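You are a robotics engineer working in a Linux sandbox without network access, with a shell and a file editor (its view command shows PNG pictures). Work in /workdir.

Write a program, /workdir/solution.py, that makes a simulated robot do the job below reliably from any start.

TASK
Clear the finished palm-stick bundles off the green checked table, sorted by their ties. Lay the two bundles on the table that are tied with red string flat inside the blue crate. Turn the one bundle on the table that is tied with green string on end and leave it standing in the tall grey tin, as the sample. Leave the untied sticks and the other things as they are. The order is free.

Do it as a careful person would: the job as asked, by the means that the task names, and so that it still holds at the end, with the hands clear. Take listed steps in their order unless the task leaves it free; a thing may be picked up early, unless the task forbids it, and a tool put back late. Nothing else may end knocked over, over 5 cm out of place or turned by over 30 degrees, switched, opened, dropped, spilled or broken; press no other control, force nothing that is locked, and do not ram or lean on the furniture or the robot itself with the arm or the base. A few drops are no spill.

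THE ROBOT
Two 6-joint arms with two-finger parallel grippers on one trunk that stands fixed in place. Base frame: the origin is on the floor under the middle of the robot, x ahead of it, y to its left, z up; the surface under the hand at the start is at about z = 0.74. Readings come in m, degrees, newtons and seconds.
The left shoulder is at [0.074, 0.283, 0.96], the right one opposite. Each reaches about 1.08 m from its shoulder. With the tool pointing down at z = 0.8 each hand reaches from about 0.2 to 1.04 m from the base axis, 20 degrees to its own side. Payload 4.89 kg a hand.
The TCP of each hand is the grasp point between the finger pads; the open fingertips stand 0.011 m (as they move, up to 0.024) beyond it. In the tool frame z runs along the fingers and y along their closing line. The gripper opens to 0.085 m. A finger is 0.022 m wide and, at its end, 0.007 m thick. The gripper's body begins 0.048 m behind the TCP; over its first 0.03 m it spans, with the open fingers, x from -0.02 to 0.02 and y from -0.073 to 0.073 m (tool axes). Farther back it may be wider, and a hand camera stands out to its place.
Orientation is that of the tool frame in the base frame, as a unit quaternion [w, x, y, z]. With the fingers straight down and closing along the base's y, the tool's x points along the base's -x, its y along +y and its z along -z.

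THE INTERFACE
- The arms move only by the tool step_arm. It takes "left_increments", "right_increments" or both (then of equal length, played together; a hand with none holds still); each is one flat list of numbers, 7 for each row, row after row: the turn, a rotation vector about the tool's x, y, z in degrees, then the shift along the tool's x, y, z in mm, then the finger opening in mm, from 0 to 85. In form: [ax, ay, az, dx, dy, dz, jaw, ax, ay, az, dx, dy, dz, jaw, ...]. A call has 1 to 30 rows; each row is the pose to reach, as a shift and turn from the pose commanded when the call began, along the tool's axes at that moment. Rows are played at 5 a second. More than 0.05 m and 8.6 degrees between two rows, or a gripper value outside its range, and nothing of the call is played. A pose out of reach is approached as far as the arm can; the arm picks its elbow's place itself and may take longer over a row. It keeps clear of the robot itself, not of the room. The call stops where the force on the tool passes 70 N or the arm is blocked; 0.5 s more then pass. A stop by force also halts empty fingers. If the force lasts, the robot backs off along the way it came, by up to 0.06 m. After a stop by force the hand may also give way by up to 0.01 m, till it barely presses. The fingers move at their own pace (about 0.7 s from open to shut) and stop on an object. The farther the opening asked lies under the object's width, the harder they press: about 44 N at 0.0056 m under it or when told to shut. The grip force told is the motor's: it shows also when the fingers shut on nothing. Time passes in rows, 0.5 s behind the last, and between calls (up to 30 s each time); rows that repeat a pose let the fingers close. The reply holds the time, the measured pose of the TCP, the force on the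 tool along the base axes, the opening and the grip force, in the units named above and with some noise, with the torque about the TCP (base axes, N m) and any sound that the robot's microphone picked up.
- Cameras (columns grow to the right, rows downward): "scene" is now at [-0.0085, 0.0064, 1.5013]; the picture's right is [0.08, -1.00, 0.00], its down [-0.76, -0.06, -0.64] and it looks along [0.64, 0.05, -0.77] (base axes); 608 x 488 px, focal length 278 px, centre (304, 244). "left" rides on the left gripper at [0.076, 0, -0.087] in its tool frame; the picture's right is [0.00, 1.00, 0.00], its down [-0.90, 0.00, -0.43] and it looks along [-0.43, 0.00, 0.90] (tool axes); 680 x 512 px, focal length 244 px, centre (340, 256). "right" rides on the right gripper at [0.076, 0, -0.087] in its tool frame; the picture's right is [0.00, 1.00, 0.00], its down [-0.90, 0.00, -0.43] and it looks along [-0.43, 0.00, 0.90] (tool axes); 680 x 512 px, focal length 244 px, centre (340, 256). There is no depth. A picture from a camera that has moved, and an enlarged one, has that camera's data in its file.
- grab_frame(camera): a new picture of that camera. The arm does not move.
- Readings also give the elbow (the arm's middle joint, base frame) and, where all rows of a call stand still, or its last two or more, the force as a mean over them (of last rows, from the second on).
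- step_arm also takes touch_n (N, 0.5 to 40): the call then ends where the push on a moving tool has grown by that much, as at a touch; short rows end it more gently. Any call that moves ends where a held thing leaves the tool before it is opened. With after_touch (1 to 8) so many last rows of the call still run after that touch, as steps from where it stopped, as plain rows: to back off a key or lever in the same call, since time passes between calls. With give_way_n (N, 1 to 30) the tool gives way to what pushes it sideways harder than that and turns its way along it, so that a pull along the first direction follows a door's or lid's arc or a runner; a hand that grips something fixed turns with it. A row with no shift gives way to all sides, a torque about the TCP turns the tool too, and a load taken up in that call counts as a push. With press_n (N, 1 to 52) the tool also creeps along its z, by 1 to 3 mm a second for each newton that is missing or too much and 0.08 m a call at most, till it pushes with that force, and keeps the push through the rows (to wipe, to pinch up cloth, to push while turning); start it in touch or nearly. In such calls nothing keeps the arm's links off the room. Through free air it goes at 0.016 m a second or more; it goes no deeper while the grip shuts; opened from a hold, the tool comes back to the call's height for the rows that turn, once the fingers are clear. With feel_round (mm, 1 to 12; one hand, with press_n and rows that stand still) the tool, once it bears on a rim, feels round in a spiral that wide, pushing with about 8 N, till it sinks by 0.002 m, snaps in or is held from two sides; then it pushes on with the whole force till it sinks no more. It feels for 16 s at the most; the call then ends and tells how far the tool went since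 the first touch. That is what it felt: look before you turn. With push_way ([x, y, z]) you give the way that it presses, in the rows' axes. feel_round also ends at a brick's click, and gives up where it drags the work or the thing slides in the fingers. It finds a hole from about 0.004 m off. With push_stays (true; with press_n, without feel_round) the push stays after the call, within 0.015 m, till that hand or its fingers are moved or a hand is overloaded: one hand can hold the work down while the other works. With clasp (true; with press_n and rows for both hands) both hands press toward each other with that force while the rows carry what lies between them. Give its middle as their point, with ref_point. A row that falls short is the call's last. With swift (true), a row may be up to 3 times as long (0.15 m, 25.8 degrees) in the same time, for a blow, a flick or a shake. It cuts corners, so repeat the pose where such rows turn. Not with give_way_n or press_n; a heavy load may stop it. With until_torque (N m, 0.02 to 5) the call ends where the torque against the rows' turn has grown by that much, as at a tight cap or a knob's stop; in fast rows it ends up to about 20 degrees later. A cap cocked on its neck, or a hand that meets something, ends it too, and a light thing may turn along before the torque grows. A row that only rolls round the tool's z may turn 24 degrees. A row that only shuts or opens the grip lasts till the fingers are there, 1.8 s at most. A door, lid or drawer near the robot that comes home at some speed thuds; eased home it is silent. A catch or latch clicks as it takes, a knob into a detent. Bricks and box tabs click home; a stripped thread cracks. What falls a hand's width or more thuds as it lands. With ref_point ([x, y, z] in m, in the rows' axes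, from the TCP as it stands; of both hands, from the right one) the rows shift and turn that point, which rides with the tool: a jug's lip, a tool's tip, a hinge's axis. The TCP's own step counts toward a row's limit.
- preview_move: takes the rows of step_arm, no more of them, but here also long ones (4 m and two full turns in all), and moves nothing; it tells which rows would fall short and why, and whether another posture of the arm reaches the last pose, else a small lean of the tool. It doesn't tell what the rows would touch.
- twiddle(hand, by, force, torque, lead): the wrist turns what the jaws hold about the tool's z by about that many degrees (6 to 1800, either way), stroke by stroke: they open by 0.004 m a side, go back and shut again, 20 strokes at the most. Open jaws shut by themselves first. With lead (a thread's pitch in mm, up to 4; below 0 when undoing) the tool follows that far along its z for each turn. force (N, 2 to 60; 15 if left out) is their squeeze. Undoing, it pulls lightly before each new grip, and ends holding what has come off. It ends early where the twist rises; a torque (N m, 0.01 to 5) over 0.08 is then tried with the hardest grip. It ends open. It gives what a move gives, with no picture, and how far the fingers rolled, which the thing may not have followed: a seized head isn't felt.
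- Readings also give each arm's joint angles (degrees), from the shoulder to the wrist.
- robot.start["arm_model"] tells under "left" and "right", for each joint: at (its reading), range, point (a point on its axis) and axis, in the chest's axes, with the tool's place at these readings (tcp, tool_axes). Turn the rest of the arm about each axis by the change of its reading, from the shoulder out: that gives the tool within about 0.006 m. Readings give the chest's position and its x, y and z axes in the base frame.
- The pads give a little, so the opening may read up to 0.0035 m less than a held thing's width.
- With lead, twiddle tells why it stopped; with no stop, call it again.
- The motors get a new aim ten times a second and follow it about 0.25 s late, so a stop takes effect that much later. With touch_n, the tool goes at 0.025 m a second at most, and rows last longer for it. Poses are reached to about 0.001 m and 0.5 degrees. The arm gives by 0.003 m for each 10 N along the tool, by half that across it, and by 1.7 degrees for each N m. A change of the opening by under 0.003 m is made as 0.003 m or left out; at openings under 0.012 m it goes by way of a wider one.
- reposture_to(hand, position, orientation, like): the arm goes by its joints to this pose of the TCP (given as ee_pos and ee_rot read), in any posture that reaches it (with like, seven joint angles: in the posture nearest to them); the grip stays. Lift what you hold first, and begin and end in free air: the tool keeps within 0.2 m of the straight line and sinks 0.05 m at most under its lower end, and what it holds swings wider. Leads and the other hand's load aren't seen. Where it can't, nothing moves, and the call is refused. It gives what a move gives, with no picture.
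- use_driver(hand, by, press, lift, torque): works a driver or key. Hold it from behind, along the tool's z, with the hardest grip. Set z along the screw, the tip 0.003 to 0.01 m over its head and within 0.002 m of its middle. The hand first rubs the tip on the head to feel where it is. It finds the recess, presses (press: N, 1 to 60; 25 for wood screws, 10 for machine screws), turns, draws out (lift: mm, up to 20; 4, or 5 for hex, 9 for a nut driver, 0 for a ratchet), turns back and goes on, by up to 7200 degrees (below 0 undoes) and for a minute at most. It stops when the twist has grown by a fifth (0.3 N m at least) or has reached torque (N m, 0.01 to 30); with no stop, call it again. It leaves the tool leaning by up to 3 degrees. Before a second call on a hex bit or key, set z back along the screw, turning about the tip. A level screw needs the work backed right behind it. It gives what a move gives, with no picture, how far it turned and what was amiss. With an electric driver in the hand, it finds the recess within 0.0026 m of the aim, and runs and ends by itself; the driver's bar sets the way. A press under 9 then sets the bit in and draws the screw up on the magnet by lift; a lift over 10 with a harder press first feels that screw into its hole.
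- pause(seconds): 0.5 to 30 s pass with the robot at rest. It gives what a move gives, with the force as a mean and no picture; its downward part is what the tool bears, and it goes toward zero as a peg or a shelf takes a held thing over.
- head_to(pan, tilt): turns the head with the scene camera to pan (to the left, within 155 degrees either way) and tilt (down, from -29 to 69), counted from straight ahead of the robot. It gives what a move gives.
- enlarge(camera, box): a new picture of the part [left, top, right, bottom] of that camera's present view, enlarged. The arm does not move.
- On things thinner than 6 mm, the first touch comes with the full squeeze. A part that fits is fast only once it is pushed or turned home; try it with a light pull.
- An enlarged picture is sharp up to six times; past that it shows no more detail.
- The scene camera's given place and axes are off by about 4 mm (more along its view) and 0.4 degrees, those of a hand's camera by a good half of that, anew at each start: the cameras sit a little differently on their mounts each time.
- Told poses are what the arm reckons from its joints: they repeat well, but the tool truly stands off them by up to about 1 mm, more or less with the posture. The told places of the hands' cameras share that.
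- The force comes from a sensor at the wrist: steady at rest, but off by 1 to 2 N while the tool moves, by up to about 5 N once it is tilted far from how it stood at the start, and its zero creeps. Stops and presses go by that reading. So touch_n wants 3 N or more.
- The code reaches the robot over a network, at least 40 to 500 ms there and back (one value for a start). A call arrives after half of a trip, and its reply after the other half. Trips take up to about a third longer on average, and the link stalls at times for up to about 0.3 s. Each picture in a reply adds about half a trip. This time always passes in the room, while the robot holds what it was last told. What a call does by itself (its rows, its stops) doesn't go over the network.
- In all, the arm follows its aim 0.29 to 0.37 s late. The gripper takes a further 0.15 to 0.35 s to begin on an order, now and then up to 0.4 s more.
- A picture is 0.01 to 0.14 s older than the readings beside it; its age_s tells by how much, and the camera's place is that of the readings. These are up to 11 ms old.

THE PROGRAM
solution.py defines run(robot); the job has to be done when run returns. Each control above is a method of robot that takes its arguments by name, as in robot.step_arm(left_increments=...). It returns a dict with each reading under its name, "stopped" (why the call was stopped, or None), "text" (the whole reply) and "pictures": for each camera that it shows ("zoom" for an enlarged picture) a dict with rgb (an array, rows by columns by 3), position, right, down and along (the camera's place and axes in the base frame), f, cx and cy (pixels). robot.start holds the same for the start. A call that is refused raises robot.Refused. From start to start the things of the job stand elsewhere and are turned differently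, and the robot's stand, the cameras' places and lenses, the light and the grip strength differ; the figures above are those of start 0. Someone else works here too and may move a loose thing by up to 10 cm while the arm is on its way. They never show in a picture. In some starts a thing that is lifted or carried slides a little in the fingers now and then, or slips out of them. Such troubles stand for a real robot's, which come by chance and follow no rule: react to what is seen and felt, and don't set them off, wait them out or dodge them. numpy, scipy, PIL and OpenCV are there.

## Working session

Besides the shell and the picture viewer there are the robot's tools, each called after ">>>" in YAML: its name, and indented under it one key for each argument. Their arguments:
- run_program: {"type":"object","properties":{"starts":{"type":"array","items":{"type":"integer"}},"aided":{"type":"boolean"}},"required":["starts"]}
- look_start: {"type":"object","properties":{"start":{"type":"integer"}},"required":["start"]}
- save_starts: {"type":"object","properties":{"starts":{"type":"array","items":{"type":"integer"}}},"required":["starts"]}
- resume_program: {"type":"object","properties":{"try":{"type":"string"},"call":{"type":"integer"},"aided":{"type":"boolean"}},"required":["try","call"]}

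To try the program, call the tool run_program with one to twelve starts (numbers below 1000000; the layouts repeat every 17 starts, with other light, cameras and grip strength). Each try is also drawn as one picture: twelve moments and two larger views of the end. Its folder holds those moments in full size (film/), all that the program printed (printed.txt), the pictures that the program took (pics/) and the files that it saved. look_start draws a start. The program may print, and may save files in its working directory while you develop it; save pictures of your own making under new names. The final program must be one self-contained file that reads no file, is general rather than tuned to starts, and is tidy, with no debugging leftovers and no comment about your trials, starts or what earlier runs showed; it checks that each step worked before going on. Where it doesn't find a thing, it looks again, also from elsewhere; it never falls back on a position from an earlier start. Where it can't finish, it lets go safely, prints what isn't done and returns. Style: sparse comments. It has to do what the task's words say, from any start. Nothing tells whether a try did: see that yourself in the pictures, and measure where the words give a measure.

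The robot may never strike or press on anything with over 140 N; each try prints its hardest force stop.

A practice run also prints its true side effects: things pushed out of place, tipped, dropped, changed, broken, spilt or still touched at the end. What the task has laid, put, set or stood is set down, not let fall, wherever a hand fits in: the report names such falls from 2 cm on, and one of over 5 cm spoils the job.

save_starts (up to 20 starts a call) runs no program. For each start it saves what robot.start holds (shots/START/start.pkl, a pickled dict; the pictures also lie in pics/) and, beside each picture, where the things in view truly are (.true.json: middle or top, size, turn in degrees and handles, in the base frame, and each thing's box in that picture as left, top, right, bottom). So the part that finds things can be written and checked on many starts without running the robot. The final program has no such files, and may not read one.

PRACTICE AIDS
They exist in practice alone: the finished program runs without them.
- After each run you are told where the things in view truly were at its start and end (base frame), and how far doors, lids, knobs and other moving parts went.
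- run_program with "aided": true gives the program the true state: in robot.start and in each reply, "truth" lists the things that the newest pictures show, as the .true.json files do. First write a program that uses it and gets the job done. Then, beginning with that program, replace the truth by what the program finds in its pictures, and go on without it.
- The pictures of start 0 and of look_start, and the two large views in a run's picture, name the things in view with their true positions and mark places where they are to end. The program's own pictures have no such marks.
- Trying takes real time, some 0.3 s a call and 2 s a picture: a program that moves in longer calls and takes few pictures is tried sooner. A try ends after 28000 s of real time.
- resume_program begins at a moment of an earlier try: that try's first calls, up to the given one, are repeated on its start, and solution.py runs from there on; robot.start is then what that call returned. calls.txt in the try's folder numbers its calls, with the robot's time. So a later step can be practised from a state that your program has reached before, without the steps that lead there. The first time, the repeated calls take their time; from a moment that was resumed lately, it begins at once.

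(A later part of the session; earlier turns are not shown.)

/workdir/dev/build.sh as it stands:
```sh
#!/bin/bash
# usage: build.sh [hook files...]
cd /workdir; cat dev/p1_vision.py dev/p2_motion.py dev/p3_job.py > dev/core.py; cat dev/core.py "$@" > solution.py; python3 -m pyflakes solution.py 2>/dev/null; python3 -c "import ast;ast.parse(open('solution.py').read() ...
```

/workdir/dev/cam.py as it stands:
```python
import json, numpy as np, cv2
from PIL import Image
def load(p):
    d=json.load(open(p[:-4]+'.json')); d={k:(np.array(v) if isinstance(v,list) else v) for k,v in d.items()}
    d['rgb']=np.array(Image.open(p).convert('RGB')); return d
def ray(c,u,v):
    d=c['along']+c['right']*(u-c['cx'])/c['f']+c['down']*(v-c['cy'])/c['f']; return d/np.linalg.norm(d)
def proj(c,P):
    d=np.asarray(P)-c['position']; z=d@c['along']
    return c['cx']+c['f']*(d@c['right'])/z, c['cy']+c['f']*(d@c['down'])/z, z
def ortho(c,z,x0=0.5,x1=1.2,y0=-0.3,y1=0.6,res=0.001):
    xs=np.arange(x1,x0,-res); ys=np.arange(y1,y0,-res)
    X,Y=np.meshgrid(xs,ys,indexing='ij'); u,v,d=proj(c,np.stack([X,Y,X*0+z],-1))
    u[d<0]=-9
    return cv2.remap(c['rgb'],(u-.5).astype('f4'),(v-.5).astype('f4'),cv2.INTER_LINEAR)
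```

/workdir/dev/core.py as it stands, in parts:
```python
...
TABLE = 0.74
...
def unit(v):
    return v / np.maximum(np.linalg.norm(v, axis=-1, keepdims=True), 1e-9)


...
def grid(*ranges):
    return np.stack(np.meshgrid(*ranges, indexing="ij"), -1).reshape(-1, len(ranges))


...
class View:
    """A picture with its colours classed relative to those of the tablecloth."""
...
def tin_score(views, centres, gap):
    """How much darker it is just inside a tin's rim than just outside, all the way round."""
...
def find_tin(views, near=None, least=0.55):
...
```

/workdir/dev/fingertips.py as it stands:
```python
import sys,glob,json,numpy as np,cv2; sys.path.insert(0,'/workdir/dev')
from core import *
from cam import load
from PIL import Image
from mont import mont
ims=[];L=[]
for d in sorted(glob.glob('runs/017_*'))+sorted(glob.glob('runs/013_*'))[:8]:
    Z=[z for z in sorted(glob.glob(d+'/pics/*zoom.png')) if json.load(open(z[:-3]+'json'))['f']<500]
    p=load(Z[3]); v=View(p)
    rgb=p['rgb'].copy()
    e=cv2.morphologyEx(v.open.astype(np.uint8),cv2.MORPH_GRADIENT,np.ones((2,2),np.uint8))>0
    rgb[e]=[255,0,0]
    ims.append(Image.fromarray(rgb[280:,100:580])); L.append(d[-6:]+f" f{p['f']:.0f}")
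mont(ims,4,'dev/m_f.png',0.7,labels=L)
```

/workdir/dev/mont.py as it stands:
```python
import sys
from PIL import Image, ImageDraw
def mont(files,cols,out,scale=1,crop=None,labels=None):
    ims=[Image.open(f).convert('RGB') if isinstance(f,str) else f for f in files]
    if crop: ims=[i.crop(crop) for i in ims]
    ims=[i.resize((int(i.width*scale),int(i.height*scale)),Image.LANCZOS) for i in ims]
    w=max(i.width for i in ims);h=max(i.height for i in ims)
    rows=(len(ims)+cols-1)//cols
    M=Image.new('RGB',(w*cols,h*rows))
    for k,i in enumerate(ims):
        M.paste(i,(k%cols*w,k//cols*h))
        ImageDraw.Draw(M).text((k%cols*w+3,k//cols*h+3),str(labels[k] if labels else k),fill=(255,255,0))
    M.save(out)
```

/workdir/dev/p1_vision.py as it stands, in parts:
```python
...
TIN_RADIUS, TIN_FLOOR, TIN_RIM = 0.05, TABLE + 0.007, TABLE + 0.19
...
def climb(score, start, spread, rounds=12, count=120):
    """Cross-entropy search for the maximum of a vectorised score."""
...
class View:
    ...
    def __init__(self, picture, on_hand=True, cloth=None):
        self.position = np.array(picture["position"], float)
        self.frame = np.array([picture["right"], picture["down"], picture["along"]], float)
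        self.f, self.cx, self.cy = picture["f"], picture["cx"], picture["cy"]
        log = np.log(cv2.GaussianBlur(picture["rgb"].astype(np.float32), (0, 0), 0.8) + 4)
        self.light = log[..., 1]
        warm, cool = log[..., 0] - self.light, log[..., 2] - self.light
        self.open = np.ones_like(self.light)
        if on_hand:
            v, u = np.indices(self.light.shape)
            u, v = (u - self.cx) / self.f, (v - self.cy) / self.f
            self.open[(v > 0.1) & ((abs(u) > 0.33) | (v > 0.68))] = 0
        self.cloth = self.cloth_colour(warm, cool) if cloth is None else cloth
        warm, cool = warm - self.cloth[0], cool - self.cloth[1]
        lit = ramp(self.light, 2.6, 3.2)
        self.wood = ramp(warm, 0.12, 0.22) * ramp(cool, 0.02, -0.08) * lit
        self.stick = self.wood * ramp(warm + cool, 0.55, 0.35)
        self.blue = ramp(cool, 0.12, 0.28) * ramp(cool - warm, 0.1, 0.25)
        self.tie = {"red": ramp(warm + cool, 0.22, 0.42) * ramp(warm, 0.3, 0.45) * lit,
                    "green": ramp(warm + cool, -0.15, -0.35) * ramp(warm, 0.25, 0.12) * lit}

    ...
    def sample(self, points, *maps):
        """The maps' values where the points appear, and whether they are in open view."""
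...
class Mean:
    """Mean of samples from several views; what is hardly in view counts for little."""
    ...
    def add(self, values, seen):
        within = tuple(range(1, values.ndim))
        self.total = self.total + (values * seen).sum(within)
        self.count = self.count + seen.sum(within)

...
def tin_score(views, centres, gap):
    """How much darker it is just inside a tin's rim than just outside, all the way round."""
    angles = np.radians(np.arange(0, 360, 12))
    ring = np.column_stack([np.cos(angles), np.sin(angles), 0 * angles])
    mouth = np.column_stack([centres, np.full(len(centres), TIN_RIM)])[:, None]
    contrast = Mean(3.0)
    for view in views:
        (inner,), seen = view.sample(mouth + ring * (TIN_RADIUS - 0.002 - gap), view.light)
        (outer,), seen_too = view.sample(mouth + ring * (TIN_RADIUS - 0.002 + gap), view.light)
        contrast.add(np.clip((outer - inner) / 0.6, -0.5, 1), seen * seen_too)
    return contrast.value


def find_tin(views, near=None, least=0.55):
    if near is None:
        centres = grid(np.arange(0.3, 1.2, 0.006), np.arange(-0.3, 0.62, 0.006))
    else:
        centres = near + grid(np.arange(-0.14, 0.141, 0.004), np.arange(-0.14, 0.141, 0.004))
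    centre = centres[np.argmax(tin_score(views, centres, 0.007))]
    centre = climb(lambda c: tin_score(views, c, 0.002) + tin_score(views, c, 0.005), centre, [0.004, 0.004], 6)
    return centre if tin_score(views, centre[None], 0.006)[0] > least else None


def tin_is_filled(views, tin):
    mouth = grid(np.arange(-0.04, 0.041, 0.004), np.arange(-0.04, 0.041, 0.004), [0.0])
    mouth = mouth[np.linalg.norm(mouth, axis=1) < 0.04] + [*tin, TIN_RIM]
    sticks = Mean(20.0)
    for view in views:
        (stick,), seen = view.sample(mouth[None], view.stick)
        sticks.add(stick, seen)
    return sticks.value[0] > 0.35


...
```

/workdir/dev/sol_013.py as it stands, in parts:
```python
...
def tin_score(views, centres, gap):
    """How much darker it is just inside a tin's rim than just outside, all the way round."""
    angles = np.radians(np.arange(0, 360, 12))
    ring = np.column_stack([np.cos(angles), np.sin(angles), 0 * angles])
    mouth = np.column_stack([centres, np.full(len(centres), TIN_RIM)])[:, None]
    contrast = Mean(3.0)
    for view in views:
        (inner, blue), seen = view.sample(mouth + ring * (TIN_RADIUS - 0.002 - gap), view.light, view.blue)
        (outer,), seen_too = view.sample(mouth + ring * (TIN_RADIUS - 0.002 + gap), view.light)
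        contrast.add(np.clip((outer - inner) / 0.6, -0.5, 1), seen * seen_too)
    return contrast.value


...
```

View /workdir/dev/m_f.png

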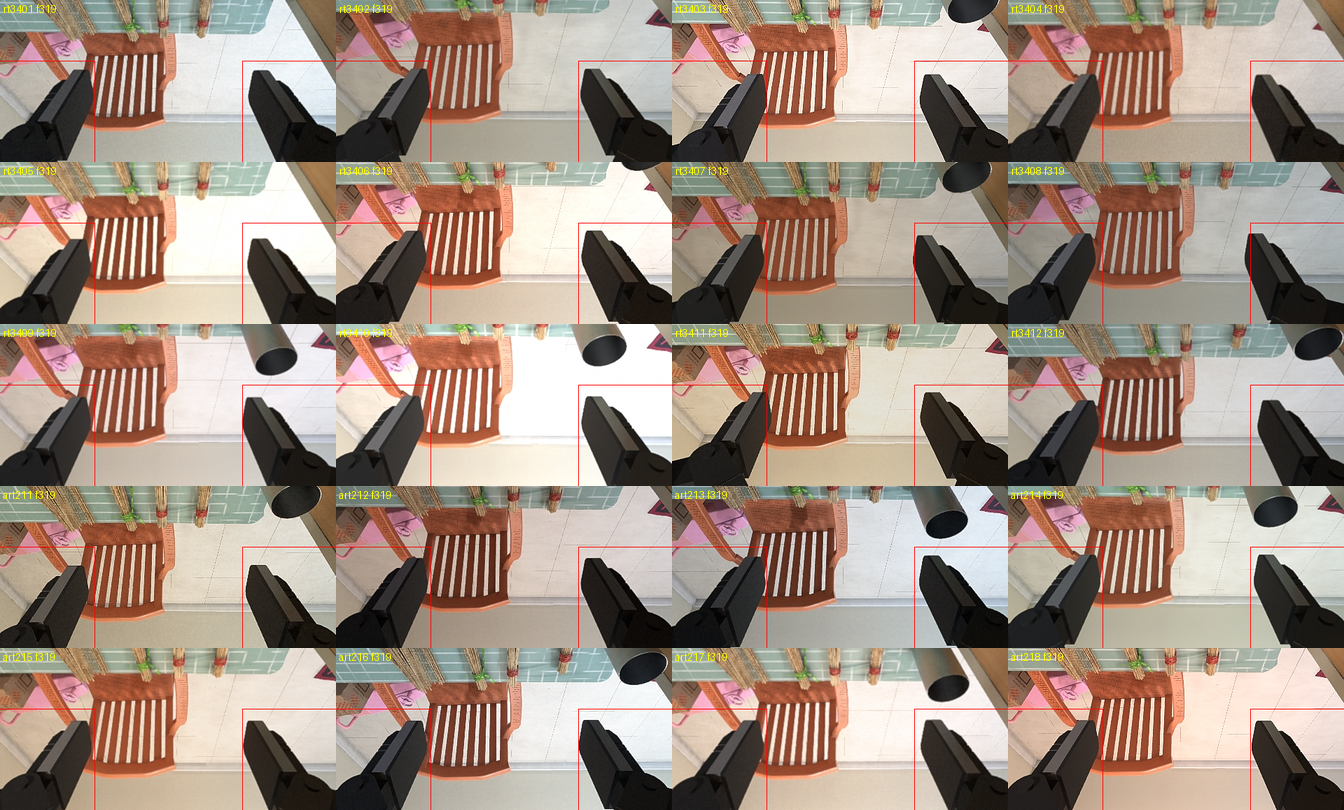

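```bash
cd /workdir; python3 - <<'EOF'
p='dev/p1_vision.py'
s=open(p).read()
s=s.replace('''            u, v = (u - self.cx) / self.f, (v - self.cy) / self.f
            self.open[(v > 0.1) & ((abs(u) > 0.33) | (v > 0.68))] = 0
''','''            aside, below = abs(u - self.cx) / self.f, (v - self.cy) / self.f
            fingers = (aside > 0.27) & (below > np.maximum(0.08, 0.65 * aside - 0.22))
            self.open[fingers | (below > 0.68)] = 0
''')
s=s.replace('''    contrast = Mean(3.0)
    for view in views:
        (inner,), seen = view.sample(mouth + ring * (TIN_RADIUS - 0.002 - gap), view.light)
''','''    contrast = Mean(4.0)
    for view in views:
        (inner, blue), seen = view.sample(mouth + ring * (TIN_RADIUS - 0.002 - gap), view.light, view.blue)
''')
s=s.replace('''        contrast.add(np.clip((outer - inner) / 0.6, -0.5, 1), seen * seen_too)
''','''        contrast.add(np.clip((outer - inner) / 0.6, -0.5, 1), seen * seen_too)
''')
s=s.replace("(inner, blue), seen = view.sample(mouth + ring * (TIN_RADIUS - 0.002 - gap), view.light, view.blue)","(inner,), seen = view.sample(mouth + ring * (TIN_RADIUS - 0.002 - gap), view.light)")
open(p,'w').write(s)
EOF
dev/build.sh; python3 dev/fingertips.py; ls runs | sed 's/_.*//' | sort | uniq -c | tr '\n' ' '; time python3 dev/margins.py 017 013 012
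```

```text
      1 002       1 003       1 004       8 005       6 006      12 007       1 008       1 009       1 010       2 011       8 012      10 013       8 014       6 015       8 016      12 017 017_start3401 | tin 0.95/0.49 fill 0.00 cr 0.93 r0.83,0.92 r0.72,0.90 g0.76,0.91 | tin 0.80/0.50 fill 0.75 cr 0.93 r0.84,0.87 r0.65,0.88
017_start3402 | tin 0.95/0.50 fill 0.00 cr 0.74 r0.78,0.93 r0.69,0.92 g0.76,0.94 | tin 0.75/0.50 fill 0.73 cr 0.74 r0.78,0.91 r0.69,0.86
017_start3403 | tin 0.94/0.47 fill 0.00 cr 0.91 r0.81,0.92 r0.66,0.92 g0.75,0.93 | tin 0.76/0.47 fill 0.64 cr 0.91 r0.71,0.92 r0.62,0.88
017_start3404 | tin 0.95/0.55 fill 0.00 cr 0.92 r0.80,0.93 r0.71,0.92 g0.76,0.93 | tin 0.85/0.50 fill 0.92 cr 0.91 r0.80,0.88 r0.66,0.89
017_start3405 | tin 0.95/0.39 fill 0.00 cr 0.94 r0.84,0.91 r0.67,0.87 g0.77,0.86 | tin 0.87/0.39 fill 0.96 cr 0.94 r0.80,0.89 r0.77,0.84
017_start3406 | tin 0.95/0.47 fill 0.00 cr 0.89 r0.83,0.94 r0.69,0.93 g0.78,0.93 | tin 0.80/0.47 fill 0.89 cr 0.89 r0.83,0.89 r0.73,0.89
017_start3407 | tin 0.94/0.43 fill 0.00 cr 0.88 r0.80,0.93 r0.69,0.93 g0.74,0.94 | tin 0.73/0.45 fill 0.89 cr 0.89 r0.80,0.88 r0.53,0.85
017_start3408 | tin 0.92/0.48 fill 0.00 cr 0.89 r0.81,0.93 r0.65,0.94 g0.75,0.93 | tin 0.57/0.60 fill 0.14 cr 0.93 r0.81,0.92 r0.67,0.89
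017_start3409 | tin 0.94/0.51 fill 0.00 cr 0.90 r0.84,0.92 r0.65,0.91 g0.77,0.93 | tin 0.80/0.49 fill 0.77 cr 0.91 r0.79,0.89 r0.68,0.87
017_start3410 | tin 0.94/0.60 fill 0.00 cr 0.91 r0.85,0.91 r0.69,0.89 g0.76,0.91 | tin 0.75/0.49 fill 0.89 cr 0.91 r0.80,0.89 r0.69,0.85
017_start3411 | tin 0.95/0.49 fill 0.00 cr 0.78 r0.76,0.90 r0.59,0.90 g0.71,0.89 | tin 0.77/0.52 fill 0.83 cr 0.78 r0.79,0.89 r0.63,0.85
017_start3412 | tin 0.94/0.39 fill 0.00 cr 0.94 r0.86,0.92 r0.64,0.90 g0.77,0.89 | tin 0.71/0.39 fill 0.84 cr 0.94 r0.75,0.92 r0.70,0.89
013_start211 | tin 0.93/0.48 fill 0.00 cr 0.94 r0.85,0.94 r0.67,0.89 g0.78,0.84 | tin 0.80/0.47 fill 0.96 cr 0.94 r0.82,0.90 r0.74,0.87
013_start212 | tin 0.95/0.52 fill 0.00 cr 0.89 r0.80,0.92 r0.65,0.90 g0.73,0.90 | tin 0.73/0.53 fill 0.95 cr 0.90 r0.82,0.90 r0.69,0.91 g0.47,0.73
013_start213 | tin 0.94/0.51 fill 0.00 cr 0.90 r0.83,0.92 r0.69,0.92 g0.77,0.91 | tin 0.81/0.58 fill 0.91 cr 0.91 r0.83,0.93 r0.71,0.88
013_start214 | tin 0.93/0.53 fill 0.00 cr 0.91 r0.84,0.91 r0.67,0.87 g0.77,0.92 | tin 0.76/0.52 fill 0.89 cr 0.91 r0.79,0.90 r0.65,0.88
013_start215 | tin 0.94/0.47 fill 0.00 cr 0.90 r0.82,0.93 r0.63,0.90 g0.74,0.94 | tin 0.77/0.48 fill 0.97 cr 0.90 r0.79,0.85 r0.69,0.90 g0.43,0.72
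013_start216 | tin 0.94/0.40 fill 0.00 cr 0.93 r0.80,0.92 r0.63,0.91 g0.73,0.89 | tin 0.78/0.41 fill 0.94 cr 0.94 r0.81,0.91 r0.56,0.91
013_start217 | tin 0.94/0.45 fill 0.02 cr 0.94 r0.84,0.91 r0.67,0.87 g0.76,0.89 | tin 0.81/0.44 fill 0.95 cr 0.94 r0.76,0.88 r0.69,0.84
013_start218 | tin 0.95/0.47 fill 0.00 cr 0.90 r0.83,0.92 r0.68,0.93 g0.75,0.92 | tin 0.79/0.48 fill 0.91 cr 0.92 r0.77,0.92 r0.64,0.85 g0.51,0.47
013_start219 | tin 0.94/0.53 fill 0.00 cr 0.91 r0.82,0.92 r0.69,0.91 g0.76,0.93 | tin 0.81/0.52 fill 0.93 cr 0.91 r0.83,0.92 r0.67,0.89
013_start220 | tin 0.95/0.50 fill 0.00 cr 0.91 r0.83,0.93 r0.66,0.91 g0.76,0.93 | tin 0.78/0.49 fill 0.93 cr 0.91 r0.78,0.90 r0.50,0.87
012_start101 | tin 0.94/0.41 fill 0.00 cr 0.91 r0.87,0.92 r0.64,0.85 g0.77,0.87 | tin 0.94/0.42 fill 0.00 cr 0.91 r0.80,0.92 r0.69,0.79 g0.78,0.85
012_start102 | tin 0.93/0.45 fill 0.00 cr 0.72 r0.72,0.91 r0.60,0.89 g0.71,0.86 | tin 0.80/0.45 fill 0.94 cr 0.73 r0.74,0.91 r0.64,0.89
012_start103 | tin 0.95/0.44 fill 0.00 cr 0.92 r0.84,0.93 r0.70,0.91 g0.78,0.90 | tin 0.83/0.47 fill 0.91 cr 0.92 r0.82,0.91 r0.63,0.87
012_start104 | tin 0.93/0.43 fill 0.00 cr 0.89 r0.84,0.93 r0.68,0.93 g0.79,0.93 | tin 0.81/0.42 fill 0.87 cr 0.89 r0.81,0.90 r0.74,0.83
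012_start105 | tin 0.95/0.48 fill 0.00 cr 0.91 r0.86,0.92 r0.68,0.89 g0.76,0.90 | tin 0.78/0.52 fill 0.91 cr 0.92 r0.83,0.91 r0.68,0.87
012_start106 | tin 0.95/0.45 fill 0.00 cr 0.92 r0.86,0.93 r0.69,0.81 g0.79,0.79 | tin 0.80/0.45 fill 0.83 cr 0.92 r0.86,0.92 r0.72,0.85 g0.40,0.66
012_start107 | tin 0.95/0.38 fill 0.00 cr 0.92 r0.85,0.91 r0.69,0.90 g0.78,0.91 | tin 0.77/0.41 fill 0.81 cr 0.92 r0.83,0.90 r0.60,0.86
012_start108 | tin 0.94/0.48 fill 0.00 cr 0.89 r0.82,0.92 r0.67,0.86 g0.76,0.89 | tin 0.80/0.56 fill 0.90 cr 0.88 r0.77,0.91 r0.65,0.86
real	3m40.913s
user	7m5.833s
sys	0m4.086s
```

View /workdir/dev/m_f.png

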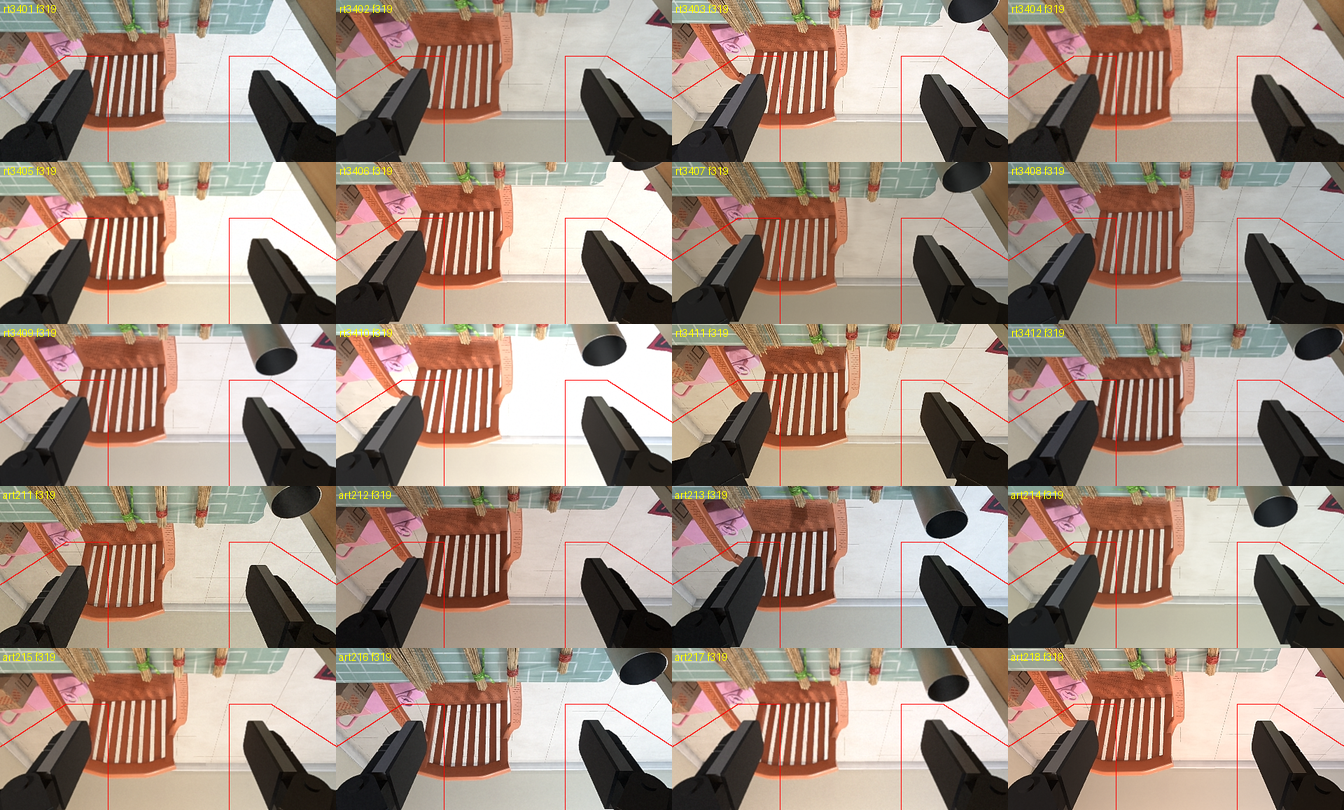

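```bash
cd /workdir; cat > dev/tinvar.py <<'EOF'
import sys,glob,json,numpy as np; sys.path.insert(0,'/workdir/dev')
from core import *
from cam import load
from multiprocessing import Pool
def body(views,centres):
    m=Mean(1.0)
    for view in views:
        to=unit(view.position[:2]-centres); side=to[:,::-1]*[-1,1]
        pts=np.stack([np.column_stack([centres+TIN_RADIUS*(np.cos(a)*to+np.sin(a)*side),np.full(len(centres),TABLE+h)]) for a in (-.6,0,.6) for h in (.03,.07,.11,.15)],1)
        (b,w),seen=view.sample(pts,view.blue,view.wood)
        m.add(np.maximum(b,w),seen)
    return m.value
def one(d):
    Z=[z for z in sorted(glob.glob(d+'/pics/*zoom.png')) if json.load(open(z[:-3]+'json'))['f']<500]
    cl=np.median([View(load(z)).cloth for z in Z[:4]],0); out=d[5:]
    tin=None
    for G in (Z[:4],Z[12:16]):
        if len(G)<4: continue
        V=[View(load(z),True,cl) for z in G]
        tin=find_tin(V,tin,least=0); c=grid(np.arange(0.3, 1.2, 0.006), np.arange(-0.3, 0.62, 0.006)); c=c[np.linalg.norm(c-tin,axis=1)>0.04]
        s=tin_score(V,c,.006); k=s.argmax(); b=body(V,c); s2=s-b; k2=s2.argmax()
        out+=f' | {tin_score(V,tin[None],.006)[0]:.2f} b{body(V,tin[None])[0]:.2f} F {s[k]:.2f}@{c[k].round(2)} F2 {s2[k2]:.2f}@{c[k2].round(2)}'
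    return out
if __name__=='__main__':
    with Pool(2) as p:
        for r in p.map(one,[d for a in sys.argv[1:] for d in sorted(glob.glob(f'runs/{a}_*'))]): print(r)
EOF
time python3 dev/tinvar.py 017 013
```

```text
017_start3401 | 0.95 b0.16 F 0.49@[ 1.19 -0.17] F2 0.28@[ 1.01 -0.28] | 0.80 b0.00 F 0.50@[ 0.37 -0.24] F2 0.30@[ 1.01 -0.28]
017_start3402 | 0.95 b0.15 F 0.50@[ 1.19 -0.18] F2 0.27@[ 0.92 -0.28] | 0.75 b0.03 F 0.50@[ 1.19 -0.18] F2 0.28@[ 0.92 -0.28]
017_start3403 | 0.94 b0.14 F 0.47@[ 1.19 -0.17] F2 0.28@[0.4 0.4] | 0.76 b0.02 F 0.47@[ 1.19 -0.17] F2 0.33@[0.92 0.43]
017_start3404 | 0.95 b0.07 F 0.55@[ 1.18 -0.17] F2 0.28@[0.92 0.42] | 0.85 b0.00 F 0.50@[ 1.19 -0.18] F2 0.27@[0.92 0.42]
017_start3405 | 0.95 b0.17 F 0.39@[ 1.19 -0.17] F2 0.24@[ 1.01 -0.29] | 0.87 b0.00 F 0.39@[0.55 0.23] F2 0.27@[1.01 0.03]
017_start3406 | 0.95 b0.22 F 0.47@[ 1.18 -0.17] F2 0.26@[ 0.95 -0.28] | 0.80 b0.05 F 0.47@[ 0.31 -0.25] F2 0.27@[ 0.95 -0.29]
017_start3407 | 0.94 b0.16 F 0.43@[ 0.39 -0.24] F2 0.27@[0.64 0.39] | 0.73 b0.05 F 0.45@[ 0.37 -0.24] F2 0.29@[0.94 0.42]
017_start3408 | 0.92 b0.27 F 0.48@[0.52 0.2 ] F2 0.28@[0.47 0.43] | 0.70 b0.00 F 0.51@[0.52 0.2 ] F2 0.28@[0.47 0.43]
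017_start3409 | 0.94 b0.26 F 0.51@[ 1.19 -0.18] F2 0.28@[0.44 0.4 ] | 0.80 b0.07 F 0.49@[ 1.19 -0.18] F2 0.30@[ 0.95 -0.28]
017_start3410 | 0.94 b0.29 F 0.60@[ 1.19 -0.19] F2 0.29@[ 0.92 -0.28] | 0.75 b0.00 F 0.49@[ 1.19 -0.19] F2 0.30@[0.89 0.39]
017_start3411 | 0.95 b0.13 F 0.49@[0.52 0.21] F2 0.27@[ 0.95 -0.26] | 0.77 b0.00 F 0.52@[0.52 0.21] F2 0.27@[0.98 0.17]
017_start3412 | 0.94 b0.31 F 0.39@[0.52 0.21] F2 0.32@[0.51 0.44] | 0.71 b0.03 F 0.39@[0.53 0.21] F2 0.30@[ 1.01 -0.27]
013_start211 | 0.93 b0.15 F 0.48@[ 0.37 -0.25] F2 0.27@[0.94 0.42] | 0.80 b0.04 F 0.47@[ 0.38 -0.25] F2 0.36@[0.94 0.43]
013_start212 | 0.95 b0.28 F 0.52@[0.52 0.2 ] F2 0.28@[ 0.95 -0.26] | 0.73 b0.00 F 0.53@[0.52 0.2 ] F2 0.28@[ 0.94 -0.23]
013_start213 | 0.94 b0.22 F 0.51@[ 1.19 -0.19] F2 0.31@[ 0.95 -0.29] | 0.81 b0.05 F 0.58@[ 1.19 -0.19] F2 0.30@[0.94 0.43]
013_start214 | 0.93 b0.22 F 0.53@[ 1.19 -0.18] F2 0.31@[0.42 0.4 ] | 0.75 b0.00 F 0.52@[ 1.19 -0.18] F2 0.29@[0.42 0.4 ]
013_start215 | 0.94 b0.19 F 0.47@[0.52 0.21] F2 0.25@[0.46 0.43] | 0.77 b0.00 F 0.48@[0.52 0.21] F2 0.28@[0.98 0.17]
013_start216 | 0.94 b0.30 F 0.40@[0.52 0.2 ] F2 0.31@[0.44 0.43] | 0.78 b0.03 F 0.41@[0.53 0.2 ] F2 0.33@[0.44 0.43]
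013_start217 | 0.94 b0.22 F 0.45@[ 0.37 -0.25] F2 0.27@[0.4 0.4] | 0.81 b0.07 F 0.44@[ 0.37 -0.25] F2 0.26@[1.01 0.03]
013_start218 | 0.95 b0.28 F 0.47@[ 1.19 -0.17] F2 0.29@[ 0.95 -0.28] | 0.79 b0.00 F 0.48@[ 0.31 -0.24] F2 0.31@[ 0.95 -0.28]
013_start219 | 0.94 b0.27 F 0.53@[ 1.19 -0.18] F2 0.29@[0.4 0.4] | 0.81 b0.04 F 0.52@[ 1.19 -0.18] F2 0.27@[ 0.95 -0.29]
013_start220 | 0.95 b0.22 F 0.50@[ 1.19 -0.18] F2 0.27@[ 0.94 -0.28] | 0.78 b0.00 F 0.49@[ 1.19 -0.18] F2 0.27@[0.9  0.43]
real	0m36.281s
user	1m10.073s
sys	0m1.806s
```

```bash
cd /workdir; python3 - <<'EOF'
p='dev/p1_vision.py'
s=open(p).read()
old=s[s.index('def find_tin('):s.index('def tin_is_filled(')]
new='''def tin_tint(views, centres):
    """The share of a tin's near wall that looks blue or wooden instead of grey."""
    spots = grid([-0.6, 0, 0.6], TABLE + np.array([0.03, 0.07, 0.11, 0.15]))
    tint = Mean(1.0)
    for view in views:
        towards = view.position[:2] - centres
        angles = np.arctan2(towards[:, 1:], towards[:, :1]) + spots[:, 0]
        wall = np.stack([centres[:, :1] + TIN_RADIUS * np.cos(angles), centres[:, 1:] + TIN_RADIUS * np.sin(angles),
                         0 * angles + spots[:, 1]], -1)
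        (blue, wood), seen = view.sample(wall, view.blue, view.wood)
        tint.add(np.maximum(blue, wood), seen)
    return tint.value


def find_tin(views, near=None, least=0.5):
    if near is None:
        centres = grid(np.arange(0.3, 1.2, 0.006), np.arange(-0.3, 0.62, 0.006))
        doubt = 0.6 * tin_tint(views, centres)
    else:
        centres = near + grid(np.arange(-0.14, 0.141, 0.004), np.arange(-0.14, 0.141, 0.004))
        doubt = np.zeros(len(centres))
    best = np.argmax(tin_score(views, centres, 0.007) - doubt)
    centre = climb(lambda c: tin_score(views, c, 0.002) + tin_score(views, c, 0.005), centres[best], [0.004, 0.004], 6)
    return centre if tin_score(views, centre[None], 0.006)[0] - doubt[best] > least else None


'''
s=s.replace(old,new)
open(p,'w').write(s)
EOF
dev/build.sh; awk 'length>120{print FILENAME": "FNR": "length}' solution.py
cat > dev/tinvar.py <<'EOF'
import sys,glob,json,numpy as np; sys.path.insert(0,'/workdir/dev')
from core import *
from cam import load
from multiprocessing import Pool
def one(d):
    Z=[z for z in sorted(glob.glob(d+'/pics/*zoom.png')) if json.load(open(z[:-3]+'json'))['f']<500]
    cl=np.median([View(load(z)).cloth for z in Z[:4]],0); out=d[5:]
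    for G in (Z[:4],Z[12:16],Z[12:20] if len(Z)>19 else []):
        if len(G)<4: continue
        V=[View(load(z),True,cl) for z in G]
        tin=find_tin(V)
        if tin is None: out+=' | None'; continue
        c=grid(np.arange(0.3, 1.2, 0.006), np.arange(-0.3, 0.62, 0.006)); c=c[np.linalg.norm(c-tin,axis=1)>0.04]
        s=tin_score(V,c,.006)-0.6*tin_tint(V,c)
        out+=f' | {tin.round(3)} {tin_score(V,tin[None],.006)[0]-0.6*tin_tint(V,tin[None])[0]:.2f}/{s.max():.2f} {int(tin_is_filled(V,tin))}'
    return out
if __name__=='__main__':
    with Pool(2) as p:
        for r in p.map(one,[d for a in sys.argv[1:] for d in sorted(glob.glob(f'runs/{a}_*'))]): print(r)
EOF
python3 dev/tinvar.py 017 013 012
```

```text
017_start3401 | [0.816 0.456] 0.85/0.28 0 | [0.817 0.456] 0.80/0.30 1
017_start3402 | [0.798 0.473] 0.86/0.27 0 | [0.798 0.472] 0.73/0.28 1
017_start3403 | [0.881 0.476] 0.85/0.29 0 | [0.881 0.477] 0.75/0.33 1
017_start3404 | [0.719 0.472] 0.91/0.28 0 | [0.718 0.474] 0.85/0.28 1
017_start3405 | [0.79  0.446] 0.85/0.24 0 | [0.791 0.446] 0.87/0.29 1
017_start3406 | [0.843 0.477] 0.82/0.27 0 | [0.841 0.477] 0.77/0.27 1
017_start3407 | [0.906 0.471] 0.84/0.27 0 | [0.905 0.472] 0.70/0.29 1
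017_start3408 | [0.75  0.491] 0.76/0.31 0 | [0.75  0.492] 0.70/0.31 1 | [0.75  0.492] 0.66/0.24 1
017_start3409 | [0.985 0.459] 0.78/0.31 0 | [0.985 0.46 ] 0.76/0.31 1
017_start3410 | [0.947 0.426] 0.76/0.30 0 | [0.947 0.426] 0.75/0.30 1
017_start3411 | [0.744 0.505] 0.87/0.27 0 | [0.744 0.505] 0.77/0.28 1
017_start3412 | [0.932 0.518] 0.75/0.33 0 | [0.929 0.519] 0.70/0.30 1
013_start211 | [0.908 0.476] 0.84/0.27 0 | [0.91  0.476] 0.78/0.36 1
013_start212 | [0.746 0.494] 0.77/0.28 0 | [0.747 0.494] 0.73/0.28 1
013_start213 | [0.985 0.455] 0.80/0.32 0 | [0.985 0.454] 0.78/0.31 1
013_start214 | [0.94  0.423] 0.80/0.32 0 | [0.942 0.422] 0.76/0.31 1
013_start215 | [0.748 0.509] 0.82/0.26 0 | [0.749 0.51 ] 0.77/0.28 1
013_start216 | [0.93  0.509] 0.76/0.32 0 | [0.936 0.511] 0.76/0.34 1
013_start217 | [0.995 0.461] 0.81/0.27 0 | [0.996 0.46 ] 0.77/0.28 1
013_start218 | [0.723 0.437] 0.79/0.29 0 | [0.724 0.437] 0.79/0.31 1
013_start219 | [0.966 0.435] 0.78/0.30 0 | [0.969 0.434] 0.79/0.27 1
013_start220 | [0.708 0.447] 0.82/0.29 0 | [0.709 0.447] 0.78/0.27 1
012_start101 | [0.709 0.448] 0.81/0.28 0 | [0.708 0.448] 0.84/0.29 0 | [0.709 0.448] 0.92/0.33 0
012_start102 | [0.933 0.475] 0.72/0.31 0 | [0.934 0.475] 0.79/0.32 1
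012_start103 | [0.814 0.453] 0.85/0.28 0 | [0.814 0.454] 0.83/0.29 1
012_start104 | [0.794 0.479] 0.82/0.28 0 | [0.795 0.479] 0.79/0.29 1
012_start105 | [0.882 0.478] 0.87/0.31 0 | [0.883 0.478] 0.77/0.32 1
012_start106 | [0.722 0.483] 0.90/0.28 0 | [0.722 0.482] 0.80/0.27 1
012_start107 | [0.787 0.449] 0.83/0.26 0 | [0.787 0.449] 0.77/0.29 1
012_start108 | [0.841 0.475] 0.82/0.30 0 | [0.844 0.474] 0.79/0.29 1
```

>>> run_program:
  starts: [52013,52014,52015,52016,52017,52018,52019,52020,52021,52022,52023,52024]
  aided: false

```text
start 52013: the program ran to its end; ended at 195 s after 106 calls; force stops 0; side effects: none; picture: runs/018_start52013/film.png
truly, at the start (base frame, m): red-tied stick bundle middle [0.806, 0.18, 0.758], turned 90.0 degrees; crate top [0.38, -0.04, 0.752], turned 90.0 degrees; red-tied stick bundle middle [0.806, 0.31, 0.758], turned 90.0 degrees; tied stick bundle middle [0.824, 0.025, 0.759], turned 99.0 degrees; tall stick tin middle [0.947, 0.425, 0.835], turned 93.0 degrees
truly, at the end (base frame, m): red-tied stick bundle middle [0.322, -0.042, 0.77], turned 0.0 degrees; crate top [0.38, -0.04, 0.752], turned 90.0 degrees; red-tied stick bundle middle [0.434, -0.043, 0.77], turned 0.0 degrees; tied stick bundle middle [0.908, 0.409, 0.989], turned -48.0 degrees; tall stick tin middle [0.947, 0.425, 0.835], turned 93.0 degrees
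Done: red ties in the crate, green tie in the tin.

start 52014: the program ran to its end; ended at 200 s after 108 calls; force stops 0; side effects: none; picture: runs/018_start52014/film.png
truly, at the start (base frame, m): red-tied stick bundle middle [0.856, 0.23, 0.758], turned 90.0 degrees; crate top [0.43, 0.01, 0.752], turned 90.0 degrees; red-tied stick bundle middle [0.856, 0.36, 0.758], turned 90.0 degrees; tied stick bundle middle [0.874, 0.075, 0.759], turned 99.0 degrees; tall stick tin middle [0.748, 0.507, 0.835], turned -31.0 degrees; bundle crate middle [0.43, 0.01, 0.8], turned 90.0 degrees
truly, at the end (base frame, m): red-tied stick bundle middle [0.376, 0.011, 0.77], turned 0.0 degrees; crate top [0.43, 0.01, 0.752], turned 90.0 degrees; red-tied stick bundle middle [0.485, 0.009, 0.77], turned -180.0 degrees; tied stick bundle middle [0.705, 0.533, 0.981], turned -81.0 degrees; tall stick tin middle [0.748, 0.507, 0.835], turned -31.0 degrees
Done: red ties in the crate, green tie in the tin.

start 52015: the program ran to its end; ended at 194 s after 107 calls; force stops 0; side effects: none; picture: runs/018_start52015/film.png
truly, at the start (base frame, m): red-tied stick bundle middle [0.906, 0.23, 0.758], turned 90.0 degrees; crate top [0.48, 0.01, 0.752], turned 90.0 degrees; red-tied stick bundle middle [0.849, 0.389, 0.758], turned 91.0 degrees; tied stick bundle middle [0.924, 0.075, 0.759], turned 99.0 degrees; tall stick tin middle [0.93, 0.513, 0.836], turned -174.0 degrees; bundle crate middle [0.48, 0.01, 0.8], turned 90.0 degrees
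truly, at the end (base frame, m): red-tied stick bundle middle [0.421, 0.007, 0.77], turned -1.0 degrees; crate top [0.48, 0.01, 0.752], turned 90.0 degrees; red-tied stick bundle middle [0.532, 0.005, 0.77], turned 0.0 degrees; tied stick bundle middle [0.876, 0.517, 0.98], turned -74.0 degrees; tall stick tin middle [0.929, 0.514, 0.836], turned -175.0 degrees
Done: red ties in the crate, green tie in the tin.

start 52016: the program ran to its end; ended at 227 s after 108 calls; force stops 0; side effects: none; picture: runs/018_start52016/film.png
truly, at the start (base frame, m): red-tied stick bundle middle [0.906, 0.18, 0.758], turned 90.0 degrees; crate top [0.48, -0.04, 0.752], turned 90.0 degrees; red-tied stick bundle middle [0.906, 0.31, 0.758], turned 90.0 degrees; tied stick bundle middle [0.924, 0.025, 0.759], turned 99.0 degrees; tall stick tin middle [0.998, 0.46, 0.835], turned -141.0 degrees; bundle crate middle [0.48, -0.04, 0.8], turned 90.0 degrees; green raffia roll middle [0.635, 0.455, 0.78], turned 90.0 degrees
truly, at the end (base frame, m): red-tied stick bundle middle [0.43, -0.031, 0.77], turned 1.0 degrees; crate top [0.48, -0.04, 0.752], turned 90.0 degrees; red-tied stick bundle middle [0.539, -0.038, 0.77], turned 180.0 degrees; tied stick bundle middle [0.955, 0.488, 0.979], turned -94.0 degrees; tall stick tin middle [0.997, 0.461, 0.835], turned -141.0 degrees
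Done: red ties in the crate, green tie in the tin.

start 52017: the program ran to its end; ended at 195 s after 112 calls; force stops 0; side effects: none; picture: runs/018_start52017/film.png
truly, at the start (base frame, m): red-tied stick bundle middle [0.856, 0.18, 0.758], turned 90.0 degrees; crate top [0.43, -0.04, 0.752], turned 90.0 degrees; red-tied stick bundle middle [0.856, 0.31, 0.758], turned 90.0 degrees; tied stick bundle middle [0.874, 0.025, 0.759], turned 99.0 degrees; tall stick tin middle [0.723, 0.437, 0.835], turned 41.0 degrees; green raffia roll middle [0.585, 0.455, 0.78], turned 90.0 degrees
truly, at the end (base frame, m): red-tied stick bundle middle [0.482, -0.029, 0.77], turned 180.0 degrees; crate top [0.43, -0.04, 0.752], turned 90.0 degrees; red-tied stick bundle middle [0.374, -0.03, 0.77], turned -180.0 degrees; tied stick bundle middle [0.678, 0.431, 0.987], turned -62.0 degrees; tall stick tin middle [0.723, 0.437, 0.835], turned 41.0 degrees
Done: red ties in the crate, green tie in the tin.

start 52018: the program ran to its end; ended at 199 s after 110 calls; force stops 0; side effects: none; picture: runs/018_start52018/film.png
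truly, at the start (base frame, m): red-tied stick bundle middle [0.856, 0.18, 0.758], turned 90.0 degrees; crate top [0.43, -0.04, 0.752], turned 90.0 degrees; red-tied stick bundle middle [0.856, 0.31, 0.758], turned 90.0 degrees; tied stick bundle middle [0.874, 0.025, 0.759], turned 99.0 degrees; tall stick tin middle [0.967, 0.436, 0.835], turned 168.0 degrees; green raffia roll middle [0.585, 0.455, 0.78], turned 90.0 degrees; bundle crate middle [0.43, -0.04, 0.8], turned 90.0 degrees
truly, at the end (base frame, m): red-tied stick bundle middle [0.372, -0.044, 0.77], turned -180.0 degrees; crate top [0.43, -0.04, 0.752], turned 90.0 degrees; red-tied stick bundle middle [0.482, -0.04, 0.77], turned 180.0 degrees; tied stick bundle middle [0.99, 0.475, 0.98], turned -49.0 degrees; tall stick tin middle [0.967, 0.436, 0.835], turned 167.0 degrees
Done: red ties in the crate, green tie in the tin.

start 52019: the program ran to its end; ended at 191 s after 106 calls; force stops 0; side effects: none; picture: runs/018_start52019/film.png
truly, at the start (base frame, m): red-tied stick bundle middle [0.806, 0.18, 0.758], turned 90.0 degrees; crate top [0.38, -0.04, 0.752], turned 90.0 degrees; red-tied stick bundle middle [0.806, 0.31, 0.758], turned 90.0 degrees; tied stick bundle middle [0.824, 0.025, 0.759], turned 99.0 degrees; tall stick tin middle [0.71, 0.443, 0.835], turned -73.0 degrees
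truly, at the end (base frame, m): red-tied stick bundle middle [0.324, -0.036, 0.77], turned 0.0 degrees; crate top [0.38, -0.04, 0.752], turned 90.0 degrees; red-tied stick bundle middle [0.434, -0.039, 0.77], turned 0.0 degrees; tied stick bundle middle [0.673, 0.426, 0.986], turned -45.0 degrees; tall stick tin middle [0.71, 0.443, 0.835], turned -74.0 degrees
Done: red ties in the crate, green tie in the tin.

start 52020: the program ran to its end; ended at 219 s after 106 calls; force stops 0; side effects: none; picture: runs/018_start52020/film.png
truly, at the start (base frame, m): red-tied stick bundle middle [0.856, 0.23, 0.758], turned 90.0 degrees; crate top [0.43, 0.01, 0.752], turned 90.0 degrees; red-tied stick bundle middle [0.856, 0.36, 0.758], turned 90.0 degrees; tied stick bundle middle [0.874, 0.075, 0.759], turned 99.0 degrees; tall stick tin middle [0.937, 0.486, 0.835], turned -107.0 degrees; green raffia roll middle [0.585, 0.505, 0.78], turned 90.0 degrees; bundle crate middle [0.43, 0.01, 0.8], turned 90.0 degrees
truly, at the end (base frame, m): red-tied stick bundle middle [0.373, 0.009, 0.77], turned -1.0 degrees; crate top [0.43, 0.01, 0.752], turned 90.0 degrees; red-tied stick bundle middle [0.484, 0.009, 0.77], turned 1.0 degrees; tied stick bundle middle [0.894, 0.481, 0.987], turned -60.0 degrees; tall stick tin middle [0.937, 0.486, 0.835], turned -107.0 degrees
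Done: red ties in the crate, green tie in the tin.

start 52021: the program ran to its end; ended at 203 s after 111 calls; force stops 0; side effects: none; picture: runs/018_start52021/film.png
truly, at the start (base frame, m): red-tied stick bundle middle [0.906, 0.18, 0.758], turned 90.0 degrees; crate top [0.48, -0.04, 0.752], turned 90.0 degrees; red-tied stick bundle middle [0.906, 0.31, 0.758], turned 90.0 degrees; tied stick bundle middle [0.924, 0.026, 0.759], turned 99.0 degrees; tall stick tin middle [0.816, 0.451, 0.835], turned -23.0 degrees; bundle crate middle [0.48, -0.04, 0.8], turned 90.0 degrees; green raffia roll middle [0.635, 0.455, 0.78], turned 90.0 degrees
truly, at the end (base frame, m): red-tied stick bundle middle [0.536, -0.031, 0.77], turned 0.0 degrees; crate top [0.48, -0.04, 0.752], turned 90.0 degrees; red-tied stick bundle middle [0.426, -0.027, 0.77], turned 0.0 degrees; tied stick bundle middle [0.775, 0.439, 0.989], turned -54.0 degrees; tall stick tin middle [0.816, 0.451, 0.835], turned -23.0 degrees
Done: red ties in the crate, green tie in the tin.

start 52022: the program ran to its end; ended at 224 s after 107 calls; force stops 0; side effects: none; picture: runs/018_start52022/film.png
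truly, at the start (base frame, m): red-tied stick bundle middle [0.806, 0.18, 0.758], turned 90.0 degrees; crate top [0.38, -0.04, 0.752], turned 90.0 degrees; red-tied stick bundle middle [0.806, 0.31, 0.758], turned 90.0 degrees; tied stick bundle middle [0.824, 0.025, 0.759], turned 99.0 degrees; tall stick tin middle [0.798, 0.477, 0.836], turned 72.0 degrees; bundle crate middle [0.38, -0.04, 0.8], turned 90.0 degrees
truly, at the end (base frame, m): red-tied stick bundle middle [0.326, -0.032, 0.77], turned 0.0 degrees; crate top [0.38, -0.04, 0.752], turned 90.0 degrees; red-tied stick bundle middle [0.437, -0.04, 0.77], turned 180.0 degrees; tied stick bundle middle [0.763, 0.458, 0.987], turned -45.0 degrees; tall stick tin middle [0.798, 0.477, 0.836], turned 72.0 degrees
Done: red ties in the crate, green tie in the tin.

start 52023: the program ran to its end; ended at 200 s after 108 calls; force stops 0; side effects: none; picture: runs/018_start52023/film.png
truly, at the start (base frame, m): red-tied stick bundle middle [0.856, 0.18, 0.758], turned 90.0 degrees; crate top [0.43, -0.04, 0.752], turned 90.0 degrees; red-tied stick bundle middle [0.856, 0.31, 0.758], turned 90.0 degrees; tied stick bundle middle [0.874, 0.025, 0.759], turned 99.0 degrees; tall stick tin middle [0.878, 0.475, 0.836], turned -102.0 degrees; bundle crate middle [0.43, -0.04, 0.8], turned 90.0 degrees
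truly, at the end (base frame, m): red-tied stick bundle middle [0.488, -0.035, 0.77], turned 0.0 degrees; crate top [0.43, -0.04, 0.752], turned 90.0 degrees; red-tied stick bundle middle [0.378, -0.036, 0.77], turned 0.0 degrees; tied stick bundle middle [0.843, 0.506, 0.982], turned -81.0 degrees; tall stick tin middle [0.878, 0.475, 0.836], turned -102.0 degrees
Done: red ties in the crate, green tie in the tin.

start 52024: the program ran to its end; ended at 242 s after 110 calls; force stops 0; side effects: none; picture: runs/018_start52024/film.png
truly, at the start (base frame, m): red-tied stick bundle middle [0.856, 0.18, 0.758], turned 90.0 degrees; crate top [0.43, -0.04, 0.752], turned 90.0 degrees; red-tied stick bundle middle [0.856, 0.31, 0.758], turned 90.0 degrees; tied stick bundle middle [0.874, 0.025, 0.759], turned 99.0 degrees; tall stick tin middle [0.718, 0.475, 0.836], turned 98.0 degrees; bundle crate middle [0.43, -0.04, 0.8], turned 90.0 degrees
truly, at the end (base frame, m): red-tied stick bundle middle [0.377, -0.041, 0.77], turned 179.0 degrees; crate top [0.43, -0.04, 0.752], turned 90.0 degrees; red-tied stick bundle middle [0.486, -0.045, 0.77], turned 0.0 degrees; tied stick bundle middle [0.675, 0.498, 0.983], turned -80.0 degrees; tall stick tin middle [0.717, 0.475, 0.836], turned 98.0 degrees
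Done: red ties in the crate, green tie in the tin.
```

```bash
cd /workdir; python3 - <<'EOF'
import sys,glob; sys.path.insert(0,'dev')
from mont import mont
from PIL import Image
ds=sorted(glob.glob('runs/018_*'))
ims=[Image.open(d+'/film.png').convert('RGB').crop((694,600,1225,950)) for d in ds]
mont(ims,3,'dev/ends018.png',0.95,labels=[d[-5:] for d in ds])
EOF
cmp solution.py dev/core.py && echo same; grep -c Setback: runs/018_*/printed.txt | tr '\n' ' '
```

```text
same
runs/018_start52013/printed.txt:0 runs/018_start52014/printed.txt:0 runs/018_start52015/printed.txt:0 runs/018_start52016/printed.txt:0 runs/018_start52017/printed.txt:0 runs/018_start52018/printed.txt:0 runs/018_start52019/printed.txt:0 runs/018_start52020/printed.txt:0 runs/018_start52021/printed.txt:0 runs/018_start52022/printed.txt:0 runs/018_start52023/printed.txt:0 runs/018_start52024/printed.txt:0 
```

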